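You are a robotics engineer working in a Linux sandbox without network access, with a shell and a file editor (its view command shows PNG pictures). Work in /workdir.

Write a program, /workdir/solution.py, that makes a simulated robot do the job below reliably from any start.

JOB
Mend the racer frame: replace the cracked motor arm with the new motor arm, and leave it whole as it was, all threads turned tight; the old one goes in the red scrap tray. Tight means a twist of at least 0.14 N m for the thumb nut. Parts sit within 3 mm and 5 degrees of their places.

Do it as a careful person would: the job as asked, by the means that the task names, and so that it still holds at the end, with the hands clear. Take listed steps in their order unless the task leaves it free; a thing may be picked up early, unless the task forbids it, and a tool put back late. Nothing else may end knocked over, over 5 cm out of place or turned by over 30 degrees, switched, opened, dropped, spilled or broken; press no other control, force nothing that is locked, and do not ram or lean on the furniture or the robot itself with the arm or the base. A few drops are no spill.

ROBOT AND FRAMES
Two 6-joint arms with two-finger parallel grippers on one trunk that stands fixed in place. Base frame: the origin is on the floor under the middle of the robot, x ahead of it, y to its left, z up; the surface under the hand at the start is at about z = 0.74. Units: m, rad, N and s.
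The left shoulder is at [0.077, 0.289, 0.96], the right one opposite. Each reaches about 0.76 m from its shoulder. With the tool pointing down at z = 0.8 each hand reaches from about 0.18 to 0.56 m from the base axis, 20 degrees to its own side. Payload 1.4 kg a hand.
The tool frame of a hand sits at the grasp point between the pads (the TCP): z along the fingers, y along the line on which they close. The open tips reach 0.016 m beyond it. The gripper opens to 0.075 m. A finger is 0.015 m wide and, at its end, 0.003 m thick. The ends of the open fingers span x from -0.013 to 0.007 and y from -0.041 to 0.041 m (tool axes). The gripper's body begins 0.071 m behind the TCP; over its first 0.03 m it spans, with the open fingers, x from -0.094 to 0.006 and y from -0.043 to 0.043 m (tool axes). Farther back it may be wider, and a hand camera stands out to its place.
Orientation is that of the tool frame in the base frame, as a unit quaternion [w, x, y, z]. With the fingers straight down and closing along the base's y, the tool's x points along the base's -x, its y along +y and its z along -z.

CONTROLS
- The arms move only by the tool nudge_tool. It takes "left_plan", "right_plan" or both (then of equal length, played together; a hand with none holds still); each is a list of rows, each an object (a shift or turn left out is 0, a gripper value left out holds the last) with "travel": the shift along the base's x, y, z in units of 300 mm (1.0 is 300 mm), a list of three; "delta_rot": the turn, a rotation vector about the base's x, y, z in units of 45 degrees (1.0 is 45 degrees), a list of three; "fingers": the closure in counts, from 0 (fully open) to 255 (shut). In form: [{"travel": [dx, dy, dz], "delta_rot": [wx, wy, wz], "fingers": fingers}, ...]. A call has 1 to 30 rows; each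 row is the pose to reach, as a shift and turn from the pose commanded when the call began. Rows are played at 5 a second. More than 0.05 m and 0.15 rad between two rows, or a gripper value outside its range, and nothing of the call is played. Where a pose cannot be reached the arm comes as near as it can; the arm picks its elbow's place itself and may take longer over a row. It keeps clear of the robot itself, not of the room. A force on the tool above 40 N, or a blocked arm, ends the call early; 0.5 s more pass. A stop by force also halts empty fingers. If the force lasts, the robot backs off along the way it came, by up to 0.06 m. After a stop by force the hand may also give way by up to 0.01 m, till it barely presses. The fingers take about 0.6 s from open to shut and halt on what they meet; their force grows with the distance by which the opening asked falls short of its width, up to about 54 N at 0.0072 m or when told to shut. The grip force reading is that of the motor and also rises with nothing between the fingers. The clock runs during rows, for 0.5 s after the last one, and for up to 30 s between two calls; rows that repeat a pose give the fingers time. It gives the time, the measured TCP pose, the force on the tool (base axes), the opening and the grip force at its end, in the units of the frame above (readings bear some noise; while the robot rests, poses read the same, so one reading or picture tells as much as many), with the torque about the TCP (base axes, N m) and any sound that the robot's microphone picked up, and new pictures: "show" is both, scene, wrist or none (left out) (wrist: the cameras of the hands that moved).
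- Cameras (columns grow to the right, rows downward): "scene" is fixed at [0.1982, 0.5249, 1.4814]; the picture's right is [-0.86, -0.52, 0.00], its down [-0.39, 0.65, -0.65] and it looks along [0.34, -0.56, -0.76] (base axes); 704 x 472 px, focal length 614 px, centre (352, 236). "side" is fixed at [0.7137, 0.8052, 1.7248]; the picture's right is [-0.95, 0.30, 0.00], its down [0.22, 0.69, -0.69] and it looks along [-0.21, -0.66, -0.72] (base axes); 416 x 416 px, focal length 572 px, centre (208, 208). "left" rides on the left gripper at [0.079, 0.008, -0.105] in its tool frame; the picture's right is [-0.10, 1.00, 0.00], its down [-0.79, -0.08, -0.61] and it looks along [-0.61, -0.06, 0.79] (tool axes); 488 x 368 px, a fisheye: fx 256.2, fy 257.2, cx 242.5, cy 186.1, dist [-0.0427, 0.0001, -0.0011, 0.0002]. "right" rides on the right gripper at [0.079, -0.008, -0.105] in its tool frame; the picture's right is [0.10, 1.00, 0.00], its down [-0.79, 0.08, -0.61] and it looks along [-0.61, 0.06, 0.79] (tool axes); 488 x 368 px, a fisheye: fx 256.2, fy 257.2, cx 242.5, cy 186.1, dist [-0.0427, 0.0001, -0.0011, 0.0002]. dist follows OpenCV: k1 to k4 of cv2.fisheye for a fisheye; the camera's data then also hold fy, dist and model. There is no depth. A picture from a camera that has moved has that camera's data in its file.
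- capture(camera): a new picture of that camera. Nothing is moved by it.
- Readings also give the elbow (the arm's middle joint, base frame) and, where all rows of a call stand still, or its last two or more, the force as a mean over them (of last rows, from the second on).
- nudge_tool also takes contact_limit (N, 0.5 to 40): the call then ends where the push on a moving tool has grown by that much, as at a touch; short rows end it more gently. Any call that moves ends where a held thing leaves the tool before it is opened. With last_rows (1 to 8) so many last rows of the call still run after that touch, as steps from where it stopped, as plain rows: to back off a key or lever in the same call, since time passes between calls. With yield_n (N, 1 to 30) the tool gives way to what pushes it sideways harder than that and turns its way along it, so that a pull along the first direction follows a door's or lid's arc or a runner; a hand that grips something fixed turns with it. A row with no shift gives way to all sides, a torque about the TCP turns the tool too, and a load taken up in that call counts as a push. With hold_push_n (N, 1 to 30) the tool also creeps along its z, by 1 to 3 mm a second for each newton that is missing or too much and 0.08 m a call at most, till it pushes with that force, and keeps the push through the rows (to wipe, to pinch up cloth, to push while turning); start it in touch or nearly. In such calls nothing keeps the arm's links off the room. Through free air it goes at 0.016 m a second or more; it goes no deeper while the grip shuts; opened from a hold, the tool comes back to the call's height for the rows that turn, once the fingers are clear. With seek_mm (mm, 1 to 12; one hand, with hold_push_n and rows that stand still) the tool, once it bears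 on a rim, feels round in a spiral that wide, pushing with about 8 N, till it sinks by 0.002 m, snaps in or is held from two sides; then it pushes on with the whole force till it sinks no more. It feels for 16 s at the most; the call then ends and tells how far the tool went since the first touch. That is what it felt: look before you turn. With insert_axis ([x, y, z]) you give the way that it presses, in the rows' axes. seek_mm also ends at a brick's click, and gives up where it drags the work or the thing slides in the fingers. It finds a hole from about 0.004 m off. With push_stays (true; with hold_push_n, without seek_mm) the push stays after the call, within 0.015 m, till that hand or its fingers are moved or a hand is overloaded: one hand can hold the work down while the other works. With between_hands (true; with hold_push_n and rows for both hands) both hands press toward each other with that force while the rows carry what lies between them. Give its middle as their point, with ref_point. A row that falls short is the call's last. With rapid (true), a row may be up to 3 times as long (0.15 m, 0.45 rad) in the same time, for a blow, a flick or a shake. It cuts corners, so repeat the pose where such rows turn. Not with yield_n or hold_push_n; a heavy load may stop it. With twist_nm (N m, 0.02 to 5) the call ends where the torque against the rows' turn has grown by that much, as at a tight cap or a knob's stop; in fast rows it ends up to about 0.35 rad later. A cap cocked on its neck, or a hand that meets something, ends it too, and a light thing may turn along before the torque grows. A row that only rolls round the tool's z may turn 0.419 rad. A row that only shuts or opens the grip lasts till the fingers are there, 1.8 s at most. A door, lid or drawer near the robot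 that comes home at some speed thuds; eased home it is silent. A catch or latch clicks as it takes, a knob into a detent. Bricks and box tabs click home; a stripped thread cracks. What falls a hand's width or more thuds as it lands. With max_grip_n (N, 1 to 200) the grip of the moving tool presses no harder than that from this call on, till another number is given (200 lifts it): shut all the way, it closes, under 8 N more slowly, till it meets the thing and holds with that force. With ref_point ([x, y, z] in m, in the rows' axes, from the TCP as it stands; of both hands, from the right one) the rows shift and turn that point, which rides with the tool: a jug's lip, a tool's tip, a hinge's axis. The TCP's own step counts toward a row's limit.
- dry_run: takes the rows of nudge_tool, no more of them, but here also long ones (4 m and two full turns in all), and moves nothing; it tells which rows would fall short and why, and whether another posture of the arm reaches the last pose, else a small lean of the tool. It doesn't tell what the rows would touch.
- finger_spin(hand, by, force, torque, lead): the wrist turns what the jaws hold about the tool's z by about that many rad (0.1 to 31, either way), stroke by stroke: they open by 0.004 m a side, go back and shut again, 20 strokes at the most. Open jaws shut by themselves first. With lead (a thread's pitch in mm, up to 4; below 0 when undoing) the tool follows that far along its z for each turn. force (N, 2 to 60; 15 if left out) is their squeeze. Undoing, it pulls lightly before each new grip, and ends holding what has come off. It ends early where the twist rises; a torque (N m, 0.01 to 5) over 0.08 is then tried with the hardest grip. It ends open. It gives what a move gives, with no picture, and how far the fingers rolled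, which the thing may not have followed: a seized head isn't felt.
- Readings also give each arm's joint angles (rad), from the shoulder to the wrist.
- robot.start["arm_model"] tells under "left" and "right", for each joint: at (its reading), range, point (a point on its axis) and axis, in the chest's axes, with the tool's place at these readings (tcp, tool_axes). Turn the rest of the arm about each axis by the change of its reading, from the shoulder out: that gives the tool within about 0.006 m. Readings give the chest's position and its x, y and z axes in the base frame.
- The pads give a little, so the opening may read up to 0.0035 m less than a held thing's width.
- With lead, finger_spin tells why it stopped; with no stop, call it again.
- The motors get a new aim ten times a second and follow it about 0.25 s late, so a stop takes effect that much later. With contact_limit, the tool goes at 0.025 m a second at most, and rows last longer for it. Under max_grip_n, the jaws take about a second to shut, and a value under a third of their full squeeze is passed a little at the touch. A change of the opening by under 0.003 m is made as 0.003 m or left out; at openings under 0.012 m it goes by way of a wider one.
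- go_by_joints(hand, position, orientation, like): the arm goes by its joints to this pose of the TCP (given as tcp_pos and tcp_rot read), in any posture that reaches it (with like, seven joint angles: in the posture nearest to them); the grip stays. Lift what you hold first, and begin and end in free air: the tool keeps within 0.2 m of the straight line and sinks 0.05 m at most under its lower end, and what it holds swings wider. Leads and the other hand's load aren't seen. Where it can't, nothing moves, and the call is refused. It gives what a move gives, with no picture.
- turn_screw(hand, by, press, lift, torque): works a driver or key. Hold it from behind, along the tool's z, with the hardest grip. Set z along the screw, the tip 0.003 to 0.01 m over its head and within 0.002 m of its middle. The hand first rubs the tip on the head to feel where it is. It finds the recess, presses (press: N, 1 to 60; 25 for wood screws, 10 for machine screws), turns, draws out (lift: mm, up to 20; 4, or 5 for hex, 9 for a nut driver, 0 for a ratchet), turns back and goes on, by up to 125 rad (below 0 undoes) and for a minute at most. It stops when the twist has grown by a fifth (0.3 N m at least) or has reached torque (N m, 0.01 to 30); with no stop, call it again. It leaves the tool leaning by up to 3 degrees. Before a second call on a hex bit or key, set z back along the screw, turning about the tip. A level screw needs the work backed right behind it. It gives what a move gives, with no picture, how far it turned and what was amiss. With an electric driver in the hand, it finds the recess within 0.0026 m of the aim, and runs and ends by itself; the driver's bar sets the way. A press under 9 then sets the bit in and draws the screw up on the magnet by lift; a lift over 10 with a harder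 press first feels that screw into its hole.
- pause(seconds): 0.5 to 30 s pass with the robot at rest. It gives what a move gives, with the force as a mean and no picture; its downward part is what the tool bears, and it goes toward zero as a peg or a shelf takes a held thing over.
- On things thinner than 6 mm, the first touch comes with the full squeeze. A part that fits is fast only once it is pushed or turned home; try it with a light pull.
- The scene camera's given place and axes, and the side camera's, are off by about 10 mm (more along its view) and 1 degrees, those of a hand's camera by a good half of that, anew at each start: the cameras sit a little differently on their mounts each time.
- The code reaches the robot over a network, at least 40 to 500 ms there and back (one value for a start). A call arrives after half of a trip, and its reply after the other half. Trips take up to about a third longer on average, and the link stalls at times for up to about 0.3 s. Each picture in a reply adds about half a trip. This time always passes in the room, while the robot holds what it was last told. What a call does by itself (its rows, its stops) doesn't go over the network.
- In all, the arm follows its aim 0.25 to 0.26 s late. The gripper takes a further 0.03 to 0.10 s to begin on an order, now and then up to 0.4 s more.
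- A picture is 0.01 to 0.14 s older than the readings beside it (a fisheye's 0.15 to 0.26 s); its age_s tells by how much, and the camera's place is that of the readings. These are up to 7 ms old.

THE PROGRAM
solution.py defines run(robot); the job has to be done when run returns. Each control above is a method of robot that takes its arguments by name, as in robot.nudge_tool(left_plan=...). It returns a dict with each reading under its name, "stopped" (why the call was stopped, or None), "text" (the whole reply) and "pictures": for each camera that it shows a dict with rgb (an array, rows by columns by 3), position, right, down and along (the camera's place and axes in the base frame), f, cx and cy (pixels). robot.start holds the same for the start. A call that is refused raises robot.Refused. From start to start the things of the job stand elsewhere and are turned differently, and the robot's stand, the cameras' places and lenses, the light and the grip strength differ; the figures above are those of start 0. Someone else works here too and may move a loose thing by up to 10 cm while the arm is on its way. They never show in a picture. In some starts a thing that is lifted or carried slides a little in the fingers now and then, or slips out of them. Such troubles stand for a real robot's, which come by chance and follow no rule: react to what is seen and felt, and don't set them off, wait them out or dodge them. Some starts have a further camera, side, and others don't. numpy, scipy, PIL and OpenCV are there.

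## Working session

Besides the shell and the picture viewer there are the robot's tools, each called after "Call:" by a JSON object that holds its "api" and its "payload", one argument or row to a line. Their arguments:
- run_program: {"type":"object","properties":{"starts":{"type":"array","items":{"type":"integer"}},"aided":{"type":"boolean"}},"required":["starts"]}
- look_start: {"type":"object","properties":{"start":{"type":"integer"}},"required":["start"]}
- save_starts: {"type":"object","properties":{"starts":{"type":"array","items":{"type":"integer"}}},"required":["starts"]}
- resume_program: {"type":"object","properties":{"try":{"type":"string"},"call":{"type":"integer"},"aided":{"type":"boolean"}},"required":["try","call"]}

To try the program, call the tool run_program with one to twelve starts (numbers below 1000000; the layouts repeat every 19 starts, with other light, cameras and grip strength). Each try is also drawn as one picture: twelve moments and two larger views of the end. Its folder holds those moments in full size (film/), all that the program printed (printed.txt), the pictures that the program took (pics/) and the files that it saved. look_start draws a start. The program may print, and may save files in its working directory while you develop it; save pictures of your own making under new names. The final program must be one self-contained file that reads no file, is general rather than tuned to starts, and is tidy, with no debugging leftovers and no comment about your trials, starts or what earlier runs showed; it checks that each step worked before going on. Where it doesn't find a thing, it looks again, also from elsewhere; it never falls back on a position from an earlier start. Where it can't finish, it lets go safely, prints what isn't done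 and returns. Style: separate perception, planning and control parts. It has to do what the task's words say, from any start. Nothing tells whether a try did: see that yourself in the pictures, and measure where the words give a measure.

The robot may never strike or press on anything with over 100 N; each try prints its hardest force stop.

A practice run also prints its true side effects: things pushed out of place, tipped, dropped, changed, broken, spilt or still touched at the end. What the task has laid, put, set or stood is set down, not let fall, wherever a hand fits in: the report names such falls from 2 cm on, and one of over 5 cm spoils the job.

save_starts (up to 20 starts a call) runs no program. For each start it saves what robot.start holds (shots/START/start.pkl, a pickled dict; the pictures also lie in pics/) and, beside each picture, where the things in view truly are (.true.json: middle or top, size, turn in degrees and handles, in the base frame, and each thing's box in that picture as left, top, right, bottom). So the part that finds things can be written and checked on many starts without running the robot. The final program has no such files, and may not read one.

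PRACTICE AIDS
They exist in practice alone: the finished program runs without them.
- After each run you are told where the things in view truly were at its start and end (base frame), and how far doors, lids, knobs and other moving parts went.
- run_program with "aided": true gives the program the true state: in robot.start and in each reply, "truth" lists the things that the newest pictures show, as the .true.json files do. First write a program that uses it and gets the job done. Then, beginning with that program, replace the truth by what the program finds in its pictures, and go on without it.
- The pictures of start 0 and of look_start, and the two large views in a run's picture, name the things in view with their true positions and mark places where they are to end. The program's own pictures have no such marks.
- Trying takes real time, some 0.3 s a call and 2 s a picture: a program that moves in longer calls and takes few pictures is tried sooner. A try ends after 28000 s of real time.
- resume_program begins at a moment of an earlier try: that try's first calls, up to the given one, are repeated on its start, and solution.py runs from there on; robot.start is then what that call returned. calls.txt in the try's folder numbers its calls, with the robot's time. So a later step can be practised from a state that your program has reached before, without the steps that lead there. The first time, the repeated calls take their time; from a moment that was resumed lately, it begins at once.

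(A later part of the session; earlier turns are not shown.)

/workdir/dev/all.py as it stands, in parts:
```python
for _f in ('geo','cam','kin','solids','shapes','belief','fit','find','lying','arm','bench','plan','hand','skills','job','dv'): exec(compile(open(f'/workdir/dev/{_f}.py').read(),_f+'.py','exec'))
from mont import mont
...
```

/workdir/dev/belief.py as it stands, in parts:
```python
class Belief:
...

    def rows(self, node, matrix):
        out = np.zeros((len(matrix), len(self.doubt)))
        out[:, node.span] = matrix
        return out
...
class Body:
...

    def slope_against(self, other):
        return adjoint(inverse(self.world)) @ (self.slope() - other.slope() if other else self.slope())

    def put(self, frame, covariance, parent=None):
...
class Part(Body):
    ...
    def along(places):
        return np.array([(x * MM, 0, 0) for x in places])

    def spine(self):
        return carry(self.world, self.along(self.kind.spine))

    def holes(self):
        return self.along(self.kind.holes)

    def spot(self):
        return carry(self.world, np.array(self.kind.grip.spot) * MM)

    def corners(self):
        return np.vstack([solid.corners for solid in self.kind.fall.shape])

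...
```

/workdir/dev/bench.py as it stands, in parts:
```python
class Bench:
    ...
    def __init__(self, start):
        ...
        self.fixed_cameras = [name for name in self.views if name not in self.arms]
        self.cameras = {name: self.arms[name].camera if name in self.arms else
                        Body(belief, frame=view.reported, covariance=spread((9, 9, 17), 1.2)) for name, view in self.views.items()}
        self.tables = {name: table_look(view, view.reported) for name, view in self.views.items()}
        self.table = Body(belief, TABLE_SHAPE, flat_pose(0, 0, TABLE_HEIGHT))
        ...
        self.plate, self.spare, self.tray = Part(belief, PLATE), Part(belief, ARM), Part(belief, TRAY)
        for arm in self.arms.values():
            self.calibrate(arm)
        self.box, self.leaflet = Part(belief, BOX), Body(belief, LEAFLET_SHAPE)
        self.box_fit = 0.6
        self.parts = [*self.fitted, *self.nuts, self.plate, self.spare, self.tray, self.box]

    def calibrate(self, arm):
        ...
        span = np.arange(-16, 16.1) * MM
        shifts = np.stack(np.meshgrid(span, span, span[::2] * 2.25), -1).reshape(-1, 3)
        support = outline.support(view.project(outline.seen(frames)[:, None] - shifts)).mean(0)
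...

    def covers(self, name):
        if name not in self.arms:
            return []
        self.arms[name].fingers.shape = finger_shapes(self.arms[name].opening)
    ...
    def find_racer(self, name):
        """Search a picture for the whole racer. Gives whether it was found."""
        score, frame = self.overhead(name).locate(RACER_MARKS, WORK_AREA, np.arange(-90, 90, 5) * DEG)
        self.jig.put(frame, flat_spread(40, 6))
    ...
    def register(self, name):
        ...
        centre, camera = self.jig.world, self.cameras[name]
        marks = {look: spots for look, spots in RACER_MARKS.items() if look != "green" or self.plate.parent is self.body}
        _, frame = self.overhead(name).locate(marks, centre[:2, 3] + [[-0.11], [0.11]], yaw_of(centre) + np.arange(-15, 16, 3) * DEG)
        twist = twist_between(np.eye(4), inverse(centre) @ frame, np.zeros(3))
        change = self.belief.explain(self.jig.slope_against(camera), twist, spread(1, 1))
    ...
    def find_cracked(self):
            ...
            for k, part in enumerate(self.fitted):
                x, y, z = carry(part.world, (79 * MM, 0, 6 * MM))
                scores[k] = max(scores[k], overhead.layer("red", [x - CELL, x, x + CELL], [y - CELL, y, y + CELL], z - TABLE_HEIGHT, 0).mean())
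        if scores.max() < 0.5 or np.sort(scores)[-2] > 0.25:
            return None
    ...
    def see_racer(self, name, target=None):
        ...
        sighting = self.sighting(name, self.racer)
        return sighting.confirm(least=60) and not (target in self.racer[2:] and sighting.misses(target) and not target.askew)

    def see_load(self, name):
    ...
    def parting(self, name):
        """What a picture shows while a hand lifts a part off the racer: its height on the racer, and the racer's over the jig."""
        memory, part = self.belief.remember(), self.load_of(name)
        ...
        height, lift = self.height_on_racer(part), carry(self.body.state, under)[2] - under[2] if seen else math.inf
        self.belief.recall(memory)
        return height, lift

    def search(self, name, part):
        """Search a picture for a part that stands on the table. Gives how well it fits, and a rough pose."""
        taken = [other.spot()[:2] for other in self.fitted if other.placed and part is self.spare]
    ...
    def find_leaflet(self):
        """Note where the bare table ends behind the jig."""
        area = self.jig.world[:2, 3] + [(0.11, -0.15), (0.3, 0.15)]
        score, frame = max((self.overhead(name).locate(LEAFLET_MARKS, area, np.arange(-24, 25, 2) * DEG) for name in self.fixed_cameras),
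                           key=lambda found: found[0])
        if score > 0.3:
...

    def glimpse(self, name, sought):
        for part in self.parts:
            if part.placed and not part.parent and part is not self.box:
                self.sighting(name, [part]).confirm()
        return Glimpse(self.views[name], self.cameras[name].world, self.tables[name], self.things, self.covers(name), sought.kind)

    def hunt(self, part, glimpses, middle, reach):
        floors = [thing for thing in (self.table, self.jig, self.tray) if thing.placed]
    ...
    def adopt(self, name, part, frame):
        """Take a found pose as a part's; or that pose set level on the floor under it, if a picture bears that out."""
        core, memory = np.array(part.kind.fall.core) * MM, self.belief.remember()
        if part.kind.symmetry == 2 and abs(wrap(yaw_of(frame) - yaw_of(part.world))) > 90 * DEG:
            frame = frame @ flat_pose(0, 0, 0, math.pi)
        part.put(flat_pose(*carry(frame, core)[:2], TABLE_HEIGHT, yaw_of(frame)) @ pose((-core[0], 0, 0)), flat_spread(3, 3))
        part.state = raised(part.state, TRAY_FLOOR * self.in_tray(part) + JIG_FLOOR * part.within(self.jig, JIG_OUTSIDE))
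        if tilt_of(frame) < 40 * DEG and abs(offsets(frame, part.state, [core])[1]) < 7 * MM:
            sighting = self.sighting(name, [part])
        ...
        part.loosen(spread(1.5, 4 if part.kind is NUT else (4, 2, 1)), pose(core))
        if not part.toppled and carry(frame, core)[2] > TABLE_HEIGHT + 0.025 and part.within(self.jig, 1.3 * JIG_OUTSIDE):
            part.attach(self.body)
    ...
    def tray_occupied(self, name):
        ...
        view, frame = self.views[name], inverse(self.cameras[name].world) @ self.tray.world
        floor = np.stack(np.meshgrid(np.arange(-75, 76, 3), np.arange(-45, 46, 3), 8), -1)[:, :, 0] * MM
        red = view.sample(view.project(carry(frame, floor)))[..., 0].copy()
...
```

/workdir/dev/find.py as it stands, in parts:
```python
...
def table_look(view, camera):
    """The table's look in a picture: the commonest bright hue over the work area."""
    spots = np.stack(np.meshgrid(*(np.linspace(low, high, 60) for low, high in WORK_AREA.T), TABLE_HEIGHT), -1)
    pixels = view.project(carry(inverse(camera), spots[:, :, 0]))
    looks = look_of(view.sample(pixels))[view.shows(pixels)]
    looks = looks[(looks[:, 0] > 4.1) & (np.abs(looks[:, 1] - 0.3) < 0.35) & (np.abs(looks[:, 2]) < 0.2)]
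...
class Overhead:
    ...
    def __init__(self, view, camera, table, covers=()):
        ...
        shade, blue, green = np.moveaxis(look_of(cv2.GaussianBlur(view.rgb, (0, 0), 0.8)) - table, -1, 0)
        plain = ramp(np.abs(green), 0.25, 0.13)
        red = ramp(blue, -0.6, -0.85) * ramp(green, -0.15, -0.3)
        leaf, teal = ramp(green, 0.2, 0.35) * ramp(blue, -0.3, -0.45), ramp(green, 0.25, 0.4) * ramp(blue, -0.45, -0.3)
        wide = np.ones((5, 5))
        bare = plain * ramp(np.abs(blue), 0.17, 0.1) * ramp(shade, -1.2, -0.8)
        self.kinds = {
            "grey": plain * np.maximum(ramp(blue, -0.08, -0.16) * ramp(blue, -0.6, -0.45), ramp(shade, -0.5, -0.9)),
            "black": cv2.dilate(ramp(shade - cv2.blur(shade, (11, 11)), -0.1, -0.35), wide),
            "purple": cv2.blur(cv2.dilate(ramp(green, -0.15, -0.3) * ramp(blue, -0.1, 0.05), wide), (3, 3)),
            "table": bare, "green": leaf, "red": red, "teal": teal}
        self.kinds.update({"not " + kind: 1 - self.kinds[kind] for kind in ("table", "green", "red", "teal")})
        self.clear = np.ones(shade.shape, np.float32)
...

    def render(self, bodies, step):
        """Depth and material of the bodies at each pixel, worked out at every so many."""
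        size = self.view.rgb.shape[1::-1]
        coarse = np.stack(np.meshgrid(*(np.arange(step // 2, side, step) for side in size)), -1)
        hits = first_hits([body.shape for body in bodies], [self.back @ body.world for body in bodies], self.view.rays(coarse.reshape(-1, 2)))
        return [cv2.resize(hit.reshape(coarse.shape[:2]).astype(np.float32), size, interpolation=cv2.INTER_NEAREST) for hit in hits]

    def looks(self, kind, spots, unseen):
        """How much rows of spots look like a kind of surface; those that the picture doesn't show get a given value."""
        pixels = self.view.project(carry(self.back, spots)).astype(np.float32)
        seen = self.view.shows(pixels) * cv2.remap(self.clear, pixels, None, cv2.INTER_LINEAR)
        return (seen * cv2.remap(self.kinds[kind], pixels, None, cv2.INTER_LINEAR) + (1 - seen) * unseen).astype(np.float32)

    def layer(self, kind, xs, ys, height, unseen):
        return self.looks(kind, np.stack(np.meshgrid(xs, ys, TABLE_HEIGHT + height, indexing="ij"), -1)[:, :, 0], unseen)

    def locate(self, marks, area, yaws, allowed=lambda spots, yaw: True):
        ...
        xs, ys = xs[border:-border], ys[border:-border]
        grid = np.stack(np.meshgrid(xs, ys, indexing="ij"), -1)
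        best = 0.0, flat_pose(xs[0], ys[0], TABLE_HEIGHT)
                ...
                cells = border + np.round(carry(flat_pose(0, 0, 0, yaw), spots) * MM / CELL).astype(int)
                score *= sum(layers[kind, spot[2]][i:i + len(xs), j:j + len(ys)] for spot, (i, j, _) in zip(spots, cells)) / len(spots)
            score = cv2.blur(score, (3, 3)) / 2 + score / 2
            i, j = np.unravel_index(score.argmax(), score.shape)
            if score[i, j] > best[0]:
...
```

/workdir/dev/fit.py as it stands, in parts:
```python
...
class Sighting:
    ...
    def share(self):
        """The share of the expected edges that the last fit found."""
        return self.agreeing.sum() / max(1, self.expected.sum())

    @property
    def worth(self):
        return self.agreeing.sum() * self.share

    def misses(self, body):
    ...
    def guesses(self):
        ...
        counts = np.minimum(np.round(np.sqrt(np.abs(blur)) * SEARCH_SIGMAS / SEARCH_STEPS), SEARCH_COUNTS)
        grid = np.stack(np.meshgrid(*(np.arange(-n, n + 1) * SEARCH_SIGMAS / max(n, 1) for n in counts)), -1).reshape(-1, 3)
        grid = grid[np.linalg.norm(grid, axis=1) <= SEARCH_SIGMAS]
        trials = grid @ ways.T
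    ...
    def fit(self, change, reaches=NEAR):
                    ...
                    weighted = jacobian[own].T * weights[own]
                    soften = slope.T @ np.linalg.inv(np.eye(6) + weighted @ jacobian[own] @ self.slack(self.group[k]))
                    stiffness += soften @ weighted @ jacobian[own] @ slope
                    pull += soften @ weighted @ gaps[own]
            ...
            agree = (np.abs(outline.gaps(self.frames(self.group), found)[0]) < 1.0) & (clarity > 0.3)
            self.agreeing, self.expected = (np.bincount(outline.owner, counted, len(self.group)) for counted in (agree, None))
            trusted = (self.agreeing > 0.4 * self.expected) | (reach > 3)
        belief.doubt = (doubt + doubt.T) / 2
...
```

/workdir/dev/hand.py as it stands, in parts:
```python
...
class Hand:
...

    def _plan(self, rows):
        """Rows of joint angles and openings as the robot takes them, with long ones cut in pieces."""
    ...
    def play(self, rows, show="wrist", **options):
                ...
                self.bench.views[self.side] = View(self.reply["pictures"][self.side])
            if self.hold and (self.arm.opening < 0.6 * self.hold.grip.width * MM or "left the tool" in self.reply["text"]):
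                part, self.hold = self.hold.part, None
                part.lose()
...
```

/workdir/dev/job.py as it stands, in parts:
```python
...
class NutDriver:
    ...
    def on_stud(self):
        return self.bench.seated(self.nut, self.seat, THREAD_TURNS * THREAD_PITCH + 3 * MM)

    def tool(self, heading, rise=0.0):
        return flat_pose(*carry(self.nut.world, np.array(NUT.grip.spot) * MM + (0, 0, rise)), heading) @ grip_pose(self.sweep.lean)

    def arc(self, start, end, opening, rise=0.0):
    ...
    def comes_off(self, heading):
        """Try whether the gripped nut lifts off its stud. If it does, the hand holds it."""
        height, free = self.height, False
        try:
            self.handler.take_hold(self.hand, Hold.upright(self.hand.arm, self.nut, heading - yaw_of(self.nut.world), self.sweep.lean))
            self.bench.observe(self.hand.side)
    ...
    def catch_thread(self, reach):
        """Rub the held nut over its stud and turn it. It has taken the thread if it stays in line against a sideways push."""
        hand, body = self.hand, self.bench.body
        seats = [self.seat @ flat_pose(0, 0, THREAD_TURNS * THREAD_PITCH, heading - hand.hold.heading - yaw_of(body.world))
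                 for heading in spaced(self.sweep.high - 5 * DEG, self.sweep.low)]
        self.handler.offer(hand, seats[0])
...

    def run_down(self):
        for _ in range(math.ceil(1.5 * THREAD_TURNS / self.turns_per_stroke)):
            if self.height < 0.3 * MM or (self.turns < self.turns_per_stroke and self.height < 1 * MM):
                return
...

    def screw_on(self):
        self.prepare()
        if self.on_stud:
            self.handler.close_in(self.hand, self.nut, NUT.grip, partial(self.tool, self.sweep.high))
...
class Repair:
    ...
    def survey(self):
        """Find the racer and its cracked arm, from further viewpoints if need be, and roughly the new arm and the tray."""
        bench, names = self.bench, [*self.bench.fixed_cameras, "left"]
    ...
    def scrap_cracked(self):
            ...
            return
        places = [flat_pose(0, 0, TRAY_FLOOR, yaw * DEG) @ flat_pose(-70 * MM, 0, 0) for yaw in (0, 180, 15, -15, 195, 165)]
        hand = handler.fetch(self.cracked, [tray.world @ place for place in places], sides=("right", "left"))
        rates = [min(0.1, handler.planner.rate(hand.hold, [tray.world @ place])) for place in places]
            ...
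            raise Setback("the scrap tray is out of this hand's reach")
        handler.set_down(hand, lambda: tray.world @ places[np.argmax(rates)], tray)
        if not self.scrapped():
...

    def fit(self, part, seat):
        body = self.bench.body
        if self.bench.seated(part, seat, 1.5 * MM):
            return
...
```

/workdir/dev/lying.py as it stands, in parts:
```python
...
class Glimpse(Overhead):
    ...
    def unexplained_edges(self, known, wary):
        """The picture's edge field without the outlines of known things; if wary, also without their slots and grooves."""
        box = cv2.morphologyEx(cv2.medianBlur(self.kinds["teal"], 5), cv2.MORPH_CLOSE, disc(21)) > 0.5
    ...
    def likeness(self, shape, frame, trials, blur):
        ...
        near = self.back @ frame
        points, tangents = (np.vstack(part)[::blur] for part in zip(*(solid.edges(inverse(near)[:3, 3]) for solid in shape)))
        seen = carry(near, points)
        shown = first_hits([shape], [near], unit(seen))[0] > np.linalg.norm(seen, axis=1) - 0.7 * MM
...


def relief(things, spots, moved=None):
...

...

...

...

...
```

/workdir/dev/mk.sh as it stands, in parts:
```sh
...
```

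```bash
cd /workdir/dev; cat > e31.py <<'E'
from ed import *
import re
# ---- belief
sub('belief.py','carry(self.world, np.array(self.kind.grip.spot) * MM)','carry(self.world, metres(self.kind.grip.spot))')
sub('belief.py','''        return np.array([(x * MM, 0, 0) for x in places])

    def spine(self):
''','''        return metres([(x, 0, 0) for x in places])

    def spine(self):
        """Points in the room that cover the part's footprint."""
''')
sub('belief.py','''    def holes(self):
''','''    def holes(self):
        """The part's holes, in its own frame."""
''')
sub('belief.py','''    def spot(self):
''','''    def spot(self):
        """The point in the room at which the fingertips take the part."""
''')
sub('belief.py','''    def corners(self):
''','''    def core_at(self, frame):
        return carry(frame, metres(self.kind.fall.core))

    def corners(self):
''')
sub('belief.py','''    def slope_against(self, other):
''','''    def slope_against(self, other):
        """The body's twist against another, in its own axes, for a unit change of each error."""
''')
sub('belief.py','''    def rows(self, node, matrix):
''','''    def rows(self, node, matrix):
        """A matrix over one node's errors, widened to all the errors."""
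''')
# ---- fit
sub('fit.py','''        grid = np.stack(np.meshgrid(*(np.arange(-n, n + 1) * SEARCH_SIGMAS / max(n, 1) for n in counts)), -1).reshape(-1, 3)
''','''        grid = lattice(*(np.arange(-n, n + 1) * SEARCH_SIGMAS / max(n, 1) for n in counts)).reshape(-1, 3)
''')
sub('fit.py','''            self.agreeing, self.expected = (np.bincount(outline.owner, counted, len(self.group)) for counted in (agree, None))
''','''            self.agreeing = np.bincount(outline.owner, agree, len(self.group))
            self.expected = np.bincount(outline.owner, None, len(self.group))
''')
sub('fit.py','soften = slope.T','eased = slope.T'); sub('fit.py','soften @','eased @',0)
sub('fit.py','''        return self.agreeing.sum() / max(1, self.expected.sum())

    @property
    def worth(self):
        return self.agreeing.sum() * self.share
''','''        return self.agreeing.sum() / max(1, self.expected.sum())
''')
sub('fit.py','''            self.belief.recall(memory)
        return False
''','''            self.belief.recall(memory)
        return False


''')
# ---- find
sub('find.py','''    spots = np.stack(np.meshgrid(*(np.linspace(low, high, 60) for low, high in WORK_AREA.T), TABLE_HEIGHT), -1)
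    pixels = view.project(carry(inverse(camera), spots[:, :, 0]))
''','''    spots = lattice(*(np.linspace(low, high, 60) for low, high in WORK_AREA.T), TABLE_HEIGHT)
    pixels = view.project(carry(inverse(camera), spots))
''')
s=open('find.py').read(); a=s.index('        plain = ramp(np.abs(green)'); b=s.index('        self.kinds.update({"not "')
s=s[:a]+'''        plain = ramp(np.abs(green), 0.25, 0.13)
        purple = ramp(green, -0.15, -0.3) * ramp(blue, -0.1, 0.05)
        self.kinds = {
            "table": plain * ramp(np.abs(blue), 0.17, 0.1) * ramp(shade, -1.2, -0.8),
            "grey": plain * np.maximum(ramp(blue, -0.08, -0.16) * ramp(blue, -0.6, -0.45), ramp(shade, -0.5, -0.9)),
            "purple": cv2.blur(cv2.dilate(purple, np.ones((5, 5))), (3, 3)),
            "green": ramp(green, 0.2, 0.35) * ramp(blue, -0.3, -0.45),
            "teal": ramp(green, 0.25, 0.4) * ramp(blue, -0.45, -0.3),
            "red": ramp(blue, -0.6, -0.85) * ramp(green, -0.15, -0.3)}
'''+s[b:]
open('find.py','w').write(s)
redef('find.py','render','''
    def render(self, bodies, step):
        """Depth and material of the bodies at each pixel, worked out at every so many."""
        size = self.view.rgb.shape[1::-1]
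        coarse = lattice(*(np.arange(step // 2, side, step) for side in size)).swapaxes(0, 1)
        shapes, frames = [body.shape for body in bodies], [self.back @ body.world for body in bodies]
        return [cv2.resize(np.float32(hits.reshape(coarse.shape[:2])), size, interpolation=cv2.INTER_NEAREST)
                for hits in first_hits(shapes, frames, self.view.rays(coarse.reshape(-1, 2)))]
''')
sub('find.py','''        return (seen * cv2.remap(self.kinds[kind], pixels, None, cv2.INTER_LINEAR) + (1 - seen) * unseen).astype(np.float32)
''','''        return np.float32(seen * cv2.remap(self.kinds[kind], pixels, None, cv2.INTER_LINEAR) + (1 - seen) * unseen)
''')
sub('find.py','np.stack(np.meshgrid(xs, ys, TABLE_HEIGHT + height, indexing="ij"), -1)[:, :, 0]','lattice(xs, ys, TABLE_HEIGHT + height)')
sub('find.py','grid = np.stack(np.meshgrid(xs, ys, indexing="ij"), -1)','grid = lattice(xs, ys)')
sub('find.py','''                score *= sum(layers[kind, spot[2]][i:i + len(xs), j:j + len(ys)] for spot, (i, j, _) in zip(spots, cells)) / len(spots)
''','''                score *= sum(layers[kind, spot[2]][i:i + len(xs), j:j + len(ys)]
                             for spot, (i, j, _) in zip(spots, cells)) / len(spots)
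''')
# ---- lying
sub('lying.py','''"""The picture's edge field without the outlines of known things; if wary, also without their slots and grooves."""''','''"""The picture's edge field without the outlines of known things; if wary, also without their slots and rims."""''')
sub('lying.py','''        points, tangents = (np.vstack(part)[::blur] for part in zip(*(solid.edges(inverse(near)[:3, 3]) for solid in shape)))
''','''        edges = [solid.edges(inverse(near)[:3, 3]) for solid in shape]
        points, tangents = (np.vstack(part)[::blur] for part in zip(*edges))
''')
sub('lying.py','''        return (across.real @ grain[..., 0] + across.imag @ grain[..., 1]) / math.sqrt(np.abs(across).sum() * 100 / blur)
''','''        agreement = across.real @ grain[..., 0] + across.imag @ grain[..., 1]
        return agreement / math.sqrt(np.abs(across).sum() * 100 / blur)
''')
sub('lying.py','''"""The height over the table of the topmost thing at each of some spots; some things may be taken as moved to other poses."""''','''"""The height over the table of the topmost thing at each spot; some things may be taken as moved to other poses."""''')
sub('lying.py','np.array(kind.fall.core) * MM','metres(kind.fall.core)')
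sub('lying.py','''solid.points[::3] for solid in kind.fall.shape if len(solid.points)])''','''solid.points[::3]
                                  for solid in kind.fall.shape if len(solid.points)])''')
sub('lying.py','''        cells = np.moveaxis(np.indices([2 * RELIEF_CELLS + 1] * 2), 0, -1) - RELIEF_CELLS
''','''        cells = lattice(*[np.arange(-RELIEF_CELLS, RELIEF_CELLS + 1)] * 2)
''')
sub('lying.py','''        places = np.stack(np.meshgrid(xs, ys, TABLE_HEIGHT + heights, indexing="ij"), -1)
        score = np.dstack([np.mean([np.sqrt(glimpse.layer(self.fall.look, xs, ys, height, 0.05)) for glimpse in self.glimpses], 0)
                           for height in heights]) * (1 - 2 * heights)
''','''        places = lattice(xs, ys, TABLE_HEIGHT + heights)
        looks = [np.dstack([glimpse.layer(self.fall.look, xs, ys, height, 0.05) for height in heights])
                 for glimpse in self.glimpses]
        score = np.sqrt(looks).mean(0) * (1 - 2 * heights)
''')
sub('lying.py','''    def postures(self):
''','''    def postures(self):
        """The ways in which the part may lie, as poses that put its core at the origin."""
''')
sub('lying.py','''                yield pose(rotation=Rotation.from_euler("xyz", (roll, pitch, yaw), degrees=True).as_matrix()) @ pose(-self.core)
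''','''                rotation = Rotation.from_euler("xyz", (roll, pitch, yaw), degrees=True).as_matrix()
                yield pose(-rotation @ self.core, rotation)
''')
sub('lying.py','''        return np.mean([glimpse.likeness(self.fall.shape, frame, trials, blur) for glimpse in self.glimpses], 0) - self.oddness(trials)
''','''        likeness = [glimpse.likeness(self.fall.shape, frame, trials, blur) for glimpse in self.glimpses]
        return np.mean(likeness, 0) - self.oddness(trials)
''')
sub('lying.py','"""Climb from a pose to a better one: each round of chance trials is spread like the best of the round before."""','"""Climb from a pose to a better one: each round of random poses is spread like the best of the one before."""')
sub('lying.py','''            moves[:, :3, 3], moves[:, :3, :3] = steps[:, :3], Rotation.from_rotvec(steps[:, 3:] / (12 * MM, lever, lever)).as_matrix()
''','''            moves[:, :3, 3] = steps[:, :3]
            moves[:, :3, :3] = Rotation.from_rotvec(steps[:, 3:] / (12 * MM, lever, lever)).as_matrix()
''')
sub('lying.py','carry(frame, np.array(spot) * MM)[None, None], 0.5)','carry(frame, metres([[spot]])), 0.5)')
sub('lying.py','''            found += [self.best_of(pose(places.mean(0)) @ posture, shifts @ posture, blur) for posture in self.postures()]
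''','''            found += [self.best_of(middle @ posture, shifts @ posture, blur) for posture in self.postures()]
''')
sub('lying.py','''            shifts = np.array([pose(place) for place in places])
''','''            middle, shifts = pose(places.mean(0)), np.array([pose(place) for place in places])
''')
# ---- bench
sub('bench.py','''        self.cameras = {name: self.arms[name].camera if name in self.arms else
                        Body(belief, frame=view.reported, covariance=spread((9, 9, 17), 1.2)) for name, view in self.views.items()}
''','''        self.cameras = {name: Body(belief, frame=self.views[name].reported, covariance=spread((9, 9, 17), 1.2))
                        for name in self.fixed_cameras}
        self.cameras.update({side: arm.camera for side, arm in self.arms.items()})
''')
sub('bench.py','''        for arm in self.arms.values():
            self.calibrate(arm)
        self.box, self.leaflet = Part(belief, BOX), Body(belief, LEAFLET_SHAPE)
        self.box_fit = 0.6
        self.parts = [*self.fitted, *self.nuts, self.plate, self.spare, self.tray, self.box]
''','''        for arm in self.arms.values():
            self.calibrate(arm)
        self.box, self.box_fit, self.leaflet = Part(belief, BOX), 0.6, Body(belief, LEAFLET_SHAPE)
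        self.parts = [*self.fitted, *self.nuts, self.plate, self.spare, self.tray, self.box]
''')
sub('bench.py','np.stack(np.meshgrid(span, span, span[::2] * 2.25), -1).reshape(-1, 3)','lattice(span, span, span[::2] * 2.25).reshape(-1, 3)')
sub('bench.py','''    def covers(self, name):
''','''    def covers(self, name):
        """The fingers that hide some of this camera's picture, if there are any."""
''')
sub('bench.py','''        score, frame = self.overhead(name).locate(RACER_MARKS''','''        _, frame = self.overhead(name).locate(RACER_MARKS''')
sub('bench.py','''        marks = {look: spots for look, spots in RACER_MARKS.items() if look != "green" or self.plate.parent is self.body}
        _, frame = self.overhead(name).locate(marks, centre[:2, 3] + [[-0.11], [0.11]], yaw_of(centre) + np.arange(-15, 16, 3) * DEG)
''','''        with_plate = self.plate.parent is self.body
        marks = {look: spots for look, spots in RACER_MARKS.items() if look != "green" or with_plate}
        area, yaws = centre[:2, 3] + [[-0.11], [0.11]], yaw_of(centre) + np.arange(-15, 16, 3) * DEG
        _, frame = self.overhead(name).locate(marks, area, yaws)
''')
sub('bench.py','''                x, y, z = carry(part.world, (79 * MM, 0, 6 * MM))
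                scores[k] = max(scores[k], overhead.layer("red", [x - CELL, x, x + CELL], [y - CELL, y, y + CELL], z - TABLE_HEIGHT, 0).mean())
''','''                tape = carry(part.world, metres((79, 0, 6))) + lattice((-CELL, 0, CELL), (-CELL, 0, CELL), 0)
                scores[k] = max(scores[k], overhead.looks("red", tape, 0).mean())
''')
sub('bench.py','''        return sighting.confirm(least=60) and not (target in self.racer[2:] and sighting.misses(target) and not target.askew)
''','''        seen = sighting.confirm(least=60)
        return seen and not (target in self.racer[2:] and sighting.misses(target) and not target.askew)
''')
sub('bench.py','''"""What a picture shows while a hand lifts a part off the racer: its height on the racer, and the racer's over the jig."""''','''"""While a hand lifts a part off the racer: how high it shows on the racer, and how far that has left its jig."""''')
sub('bench.py','np.array(part.kind.grip.spot) * MM','metres(part.kind.grip.spot)')
sub('bench.py','''        area = self.jig.world[:2, 3] + [(0.11, -0.15), (0.3, 0.15)]
        score, frame = max((self.overhead(name).locate(LEAFLET_MARKS, area, np.arange(-24, 25, 2) * DEG) for name in self.fixed_cameras),
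''','''        area, yaws = self.jig.world[:2, 3] + [(0.11, -0.15), (0.3, 0.15)], np.arange(-24, 25, 2) * DEG
        score, frame = max((self.overhead(name).locate(LEAFLET_MARKS, area, yaws) for name in self.fixed_cameras),
''')
sub('bench.py','''    def glimpse(self, name, sought):
''','''    def glimpse(self, name, sought):
        """A camera's newest picture made ready for a hunt, once the loose things in it have been measured anew."""
''')
sub('bench.py','''        return Glimpse(self.views[name], self.cameras[name].world, self.tables[name], self.things, self.covers(name), sought.kind)
''','''        return Glimpse(self.views[name], self.cameras[name].world, self.tables[name], self.things, self.covers(name),
                       sought.kind)
''')
sub('bench.py','np.array(part.kind.fall.core) * MM, self.belief','metres(part.kind.fall.core), self.belief')
sub('bench.py','''        part.put(flat_pose(*carry(frame, core)[:2], TABLE_HEIGHT, yaw_of(frame)) @ pose((-core[0], 0, 0)), flat_spread(3, 3))
        part.state = raised(part.state, TRAY_FLOOR * self.in_tray(part) + JIG_FLOOR * part.within(self.jig, JIG_OUTSIDE))
''','''        x, y, z = carry(frame, core)
        part.put(flat_pose(x, y, TABLE_HEIGHT, yaw_of(frame)) @ pose((-core[0], 0, 0)), flat_spread(3, 3))
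        in_tray = self.tray.placed and part.within(self.tray, TRAY_INSIDE)
        part.state = raised(part.state, TRAY_FLOOR * in_tray + JIG_FLOOR * part.within(self.jig, JIG_OUTSIDE))
''')
sub('bench.py','carry(frame, core)[2] > TABLE_HEIGHT + 0.025','z > TABLE_HEIGHT + 0.025')
redef('bench.py','in_tray','')
sub('bench.py','''np.stack(np.meshgrid(np.arange(-75, 76, 3), np.arange(-45, 46, 3), 8), -1)[:, :, 0] * MM''','metres(lattice(range(-75, 76, 3), range(-45, 46, 3), 8))')
# ---- plan
sub('plan.py','''HAND_EYE = np.array([79, 0, -105]) * MM''','''HAND_EYE = metres((79, 0, -105))''')
s=open('plan.py').read(); a=s.index('HAND_CORNERS = '); b=s.index('\n\ndef grip_pose')
s=s[:a]+'''BODY_CORNERS = metres([(x, side * y, -71) for x, y in ((-94, 43), (-44, 43), (6, 62)) for side in (-1, 0, 1)])
HAND_CORNERS = np.vstack([BODY_CORNERS, HAND_EYE + metres(lattice((-20, 20), (-28, 0, 28), (-20, 20))).reshape(-1, 3)])
FINGER_BACKS = metres([(x, y, z) for x, z in ((-40, -24), (-52, -35), (-64, -46)) for y in (-14, 14)])
'''+s[b:]
open('plan.py','w').write(s)
sub('plan.py','flat_pose(*np.array(part.kind.grip.spot) * MM, heading)','flat_pose(*metres(part.kind.grip.spot), heading)')
sub('plan.py','"""Poses in which the hand, heading along x, can bring the part down on a level surface; the most upright first."""','"""Poses in which the hand, heading along x, can bring the part down on the level; the most upright first."""')
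sub('plan.py','''"""Points of the hand and of its camera's line of sight that come close to the table, with the part at a pose."""''','''"""Points of the hand and of its camera's line of sight that are near the table, with the part at a pose."""''')
sub('plan.py','''"""Holds for a toppled part: across its round core, which a change of the fingers' lean rolls, or upside down by its bar."""''','''"""Holds for a toppled part: across its round core, which a change of lean then rolls, or by its upturned bar."""''')
sub('plan.py','carry(world, np.array(fall.core) * MM + (0, 0, 2 * MM))','carry(world, metres(fall.core) + (0, 0, 2 * MM))')
sub('plan.py','(math.cos(angle), math.sin(angle))','polar(1, angle)')
sub('plan.py','pose((np.array(grip.spot) + (0, 0, grip.height)) * MM, turn','pose(metres(grip.spot) + (0, 0, grip.height * MM), turn')
sub('plan.py','''            return max(tilt_of(hold.lies()[0]), 12 * DEG) + 0.2 * abs(hold.lean) + 0.5 * tilt_of(part.world @ hold.frame)
''','''            tilt_left = max(tilt_of(hold.lies()[0]), 12 * DEG)
            return tilt_left + 0.2 * abs(hold.lean) + 0.5 * tilt_of(part.world @ hold.frame)
''')
sub('plan.py','np.stack(np.meshgrid(*(np.arange(low, high, 4 * CELL) for low, high in WORK_AREA.T)), -1).reshape(-1, 2)','lattice(*(np.arange(low, high, 4 * CELL) for low, high in WORK_AREA.T)).reshape(-1, 2)')
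# ---- hand
sub('hand.py','''            if self.hold and (self.arm.opening < 0.6 * self.hold.grip.width * MM or "left the tool" in self.reply["text"]):
''','''            if self.hold and self.empty:
''')
sub('hand.py','''    def _plan(self, rows):''','''    @property
    def empty(self):
        """Whether the fingers have lost what they held."""
        return self.arm.opening < 0.6 * self.hold.grip.width * MM or "left the tool" in self.reply["text"]

    def _plan(self, rows):''')
# ---- skills
sub('skills.py','''"""Measure a thing in the hand's newest picture or a second one; if it has left its place, find it and start over."""''','''"""Measure a thing in the hand's newest picture or a second one; if it has moved, find it and start over."""''')
sub('skills.py','''"""Open the fingers and rise. The part is then expected at a pose in the room or in its parent, unless it may roll."""''','''"""Open the fingers and rise. The part is then expected at a pose in its parent, unless it may roll away."""''')
sub('skills.py','''"""Line the held part up over a seat on the racer, and lower it as far as it goes. Gives what is left of the way."""''','''"""Line the held part up over a seat on the racer and lower it as far as it goes. Gives the gaps left."""''')
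sub('skills.py','''        core, visited = np.array(part.kind.fall.core) * MM, []
''','''        visited = []
''')
sub('skills.py','spot = carry(frame, core)','spot = part.core_at(frame)'); sub('skills.py','carry(close, core)','part.core_at(close)')
sub('skills.py','carry(frame, np.array(part.kind.grip.spot) * MM)','carry(frame, metres(part.kind.grip.spot))')
sub('skills.py','carry(part.world, np.array(part.kind.fall.core) * MM)','part.core_at(part.world)')
sub('skills.py','''    def pick(self, hold):
''','''    def pick(self, hold):
        """Take a part and lift it clear. Gives the hand."""
''')
sub('skills.py','''    def refresh(self):
''','''    def refresh(self):
        """Take new pictures with the fixed cameras."""
''')
# ---- job
sub('job.py','''        return flat_pose(*carry(self.nut.world, np.array(NUT.grip.spot) * MM + (0, 0, rise)), heading) @ grip_pose(self.sweep.lean)
''','''        return raised(flat_pose(*self.nut.spot(), heading), rise) @ grip_pose(self.sweep.lean)
''')
sub('job.py','''        height, free = self.height, False
''','''        height, free = self.height, False
        hold = Hold.upright(self.hand.arm, self.nut, heading - yaw_of(self.nut.world), self.sweep.lean)
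''')
sub('job.py','''take_hold(self.hand, Hold.upright(self.hand.arm, self.nut, heading - yaw_of(self.nut.world), self.sweep.lean))''','take_hold(self.hand, hold)')
sub('job.py','"""Rub the held nut over its stud and turn it. It has taken the thread if it stays in line against a sideways push."""','"""Rub the held nut over its stud and turn it. It has taken the thread if a sideways push leaves it in line."""')
sub('job.py','''        seats = [self.seat @ flat_pose(0, 0, THREAD_TURNS * THREAD_PITCH, heading - hand.hold.heading - yaw_of(body.world))
''','''        seats = [self.seat @ flat_pose(0, 0, THREAD_LENGTH, heading - hand.hold.heading - yaw_of(body.world))
''')
sub('job.py','THREAD_TURNS * THREAD_PITCH','THREAD_LENGTH',0)
sub('shapes.py','THREAD_PITCH, THREAD_TURNS = 1 * MM, 6\n','THREAD_PITCH, THREAD_TURNS = 1 * MM, 6\nTHREAD_LENGTH = THREAD_TURNS * THREAD_PITCH\n')
sub('job.py','"""Find the racer and its cracked arm, from further viewpoints if need be, and roughly the new arm and the tray."""','"""Find the racer and its cracked arm, from more viewpoints if need be, and roughly the new arm and the tray."""')
sub('job.py','''        places = [flat_pose(0, 0, TRAY_FLOOR, yaw * DEG) @ flat_pose(-70 * MM, 0, 0) for yaw in (0, 180, 15, -15, 195, 165)]
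''','')
sub('job.py','for place in places]','for place in TRAY_PLACES]',0); sub('job.py','places[np.argmax','TRAY_PLACES[np.argmax')
sub('plan.py','JOINT_MARGIN = ','TRAY_PLACES = [flat_pose(0, 0, TRAY_FLOOR, yaw * DEG) @ pose((-70 * MM, 0, 0)) for yaw in (0, 180, 15, -15, 195, 165)]\nJOINT_MARGIN = ')
sub('job.py','''    def run_down(self):
''','''    def run_down(self):
        """Turn the nut with a light grip until it is seen to have come down on the plate."""
''')
sub('job.py','''    def screw_on(self):
''','''    def screw_on(self):
        """Put the nut on its stud, unless it sits on the thread already, and turn it tight."""
''')
sub('job.py','''    def fit(self, part, seat):
''','''    def fit(self, part, seat):
        """Put a part on its seat on the racer."""
''')
for f in 'geo cam kin solids shapes belief fit find lying arm bench plan hand skills job'.split():
    s=open(f+'.py').read().rstrip('\n')+'\n'; open(f+'.py','w').write(s if f=='job' else s+'\n\n')
E
python3 e31.py; sed -i 's/geo.py cam.py kin.py/geo.py kin.py cam.py/' mk.sh; sed -i "s/'geo','cam','kin'/'geo','kin','cam'/" all.py
for f in geo cam kin solids shapes belief fit find lying arm bench plan hand skills job; do awk -v f=$f 'length>120{print f":"NR": "$0}' $f.py; done; grep -n "\.worth\|in_tray" *.py | grep -v "^[etx][0-9]\|fallback"; ./mk.sh
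```

```text
bench:137:         """While a hand lifts a part off the racer: how high it shows on the racer, and how far that has left its jig."""
bench.py:198:        in_tray = self.tray.placed and part.within(self.tray, TRAY_INSIDE)
bench.py:199:        part.state = raised(part.state, TRAY_FLOOR * in_tray + JIG_FLOOR * part.within(self.jig, JIG_OUTSIDE))
```

```bash
cd /workdir/dev; export OMP_NUM_THREADS=1 OPENBLAS_NUM_THREADS=1; python3 - <<'E'
from ed import *
sub('bench.py','"""While a hand lifts a part off the racer: how high it shows on the racer, and how far that has left its jig."""','"""While a hand lifts a part off the racer: its height on the racer, and the racer\'s lift off the jig."""')
E
./mk.sh; cat > lint.py <<'E'
import ast,builtins,re,sys,collections
src=open('/workdir/solution.py').read(); tree=ast.parse(src)
words=collections.Counter(re.findall(r'[A-Za-z_]\w*',re.sub(r'""".*?"""|#[^\n]*','',src,flags=re.S)))
defs=[n.name for n in ast.walk(tree) if isinstance(n,(ast.FunctionDef,ast.ClassDef))]
tops=[t.id for n in tree.body if isinstance(n,ast.Assign) for x in n.targets for t in ast.walk(x) if isinstance(t,ast.Name)]
imps=[(a.asname or a.name) for n in tree.body if isinstance(n,(ast.Import,ast.ImportFrom)) for a in n.names]
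attrs={n.attr for n in ast.walk(tree) if isinstance(n,ast.Attribute) and isinstance(n.ctx,ast.Store)}
loaded={n.attr for n in ast.walk(tree) if isinstance(n,ast.Attribute) and isinstance(n.ctx,ast.Load)}
print('unused',[d for d in set(defs+tops+imps) if words[d]<=max(1,defs.count(d)) and not d.startswith('__')],'attrs',attrs-loaded)
G={n.name for n in tree.body if isinstance(n,(ast.FunctionDef,ast.ClassDef))}|set(tops)|set(imps)|set(dir(builtins))
def funcs(node):
    for n in node.body:
        if isinstance(n,ast.FunctionDef): yield n
        elif isinstance(n,ast.ClassDef): yield from funcs(n)
for f in funcs(tree):
    st={n.id for n in ast.walk(f) if isinstance(n,ast.Name) and isinstance(n.ctx,ast.Store)}|{n.name for n in ast.walk(f) if isinstance(n,(ast.FunctionDef,ast.ExceptHandler)) and n is not f}
    ar={n.arg for n in ast.walk(f) if isinstance(n,ast.arg)}; ld={n.id for n in ast.walk(f) if isinstance(n,ast.Name) and isinstance(n.ctx,ast.Load)}
    if ld-st-ar-G: print('undefined',f.name,ld-st-ar-G)
    if (st|ar)-ld-{'_','self',None}: print('unused local',f.name,(st|ar)-ld-{'_','self',None})
own=set(defs)|attrs|{t.target.id for t in ast.walk(tree) if isinstance(t,ast.AnnAssign)}
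print('foreign attrs',sorted(a for a in loaded-own if not any(hasattr(m,a) for m in (__import__('numpy'),__import__('numpy').ndarray,__import__('numpy').linalg,__import__('cv2'),__import__('math'),list,dict,str))))
print('lines',src.count('\n'),'longest',max(map(len,src.split('\n'))),'triple blank',src.count('\n\n\n\n'))
E
python3 lint.py; (python3 t22.py > /workdir/v/t22_tidy.txt; diff <(sed 's/ [0-9.]* [0-9.]*$//' /workdir/v/t22_after.txt) <(sed 's/ [0-9.]* [0-9.]*$//' /workdir/v/t22_tidy.txt)) & python3 t77.py 159:179 156:167 161:95 160:58; wait
```

```text
unused [] attrs set()
unused local edges {'eye'}
unused local move_aside {'frame'}
foreign attrs ['Refused', 'as_matrix', 'as_rotvec', 'capture', 'default_rng', 'equations', 'from_euler', 'from_matrix', 'from_quat', 'from_rotvec', 'multivariate_normal', 'nudge_tool', 'product', 'start']
lines 2373 longest 120 triple blank 0
159:179 0.28 [(0.68, [501, -126, 44], 15, 27.5), (0.68, [502, -133, 25], 163, 12.9)] ([497, -83, 10], 165) 16s
156:167 0.28 [(0.92, [519, -152, 21], 1, 7.9)] ([521, -102, 21], 0) 17s
161:95 0.2 [(0.33, [512, 174, 38], 164, 9.6)] ([503, 172, 40], 162) 3s
160:58 0.28 [(0.38, [461, 59, 13], 177, 10.6)] ([451, 55, 14], 180) 5s
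```

```bash
cd /workdir/dev; sed 's/range(144,168)/range(168,192)/; s/TRIES=6/TRIES=7/' opt_drops.py > opt.py; ./mk.sh dv.py dbg.py opt.py; df -h /workdir | tail -1
```

```text
/dev/vda        252G   24G   58G  30% /
```

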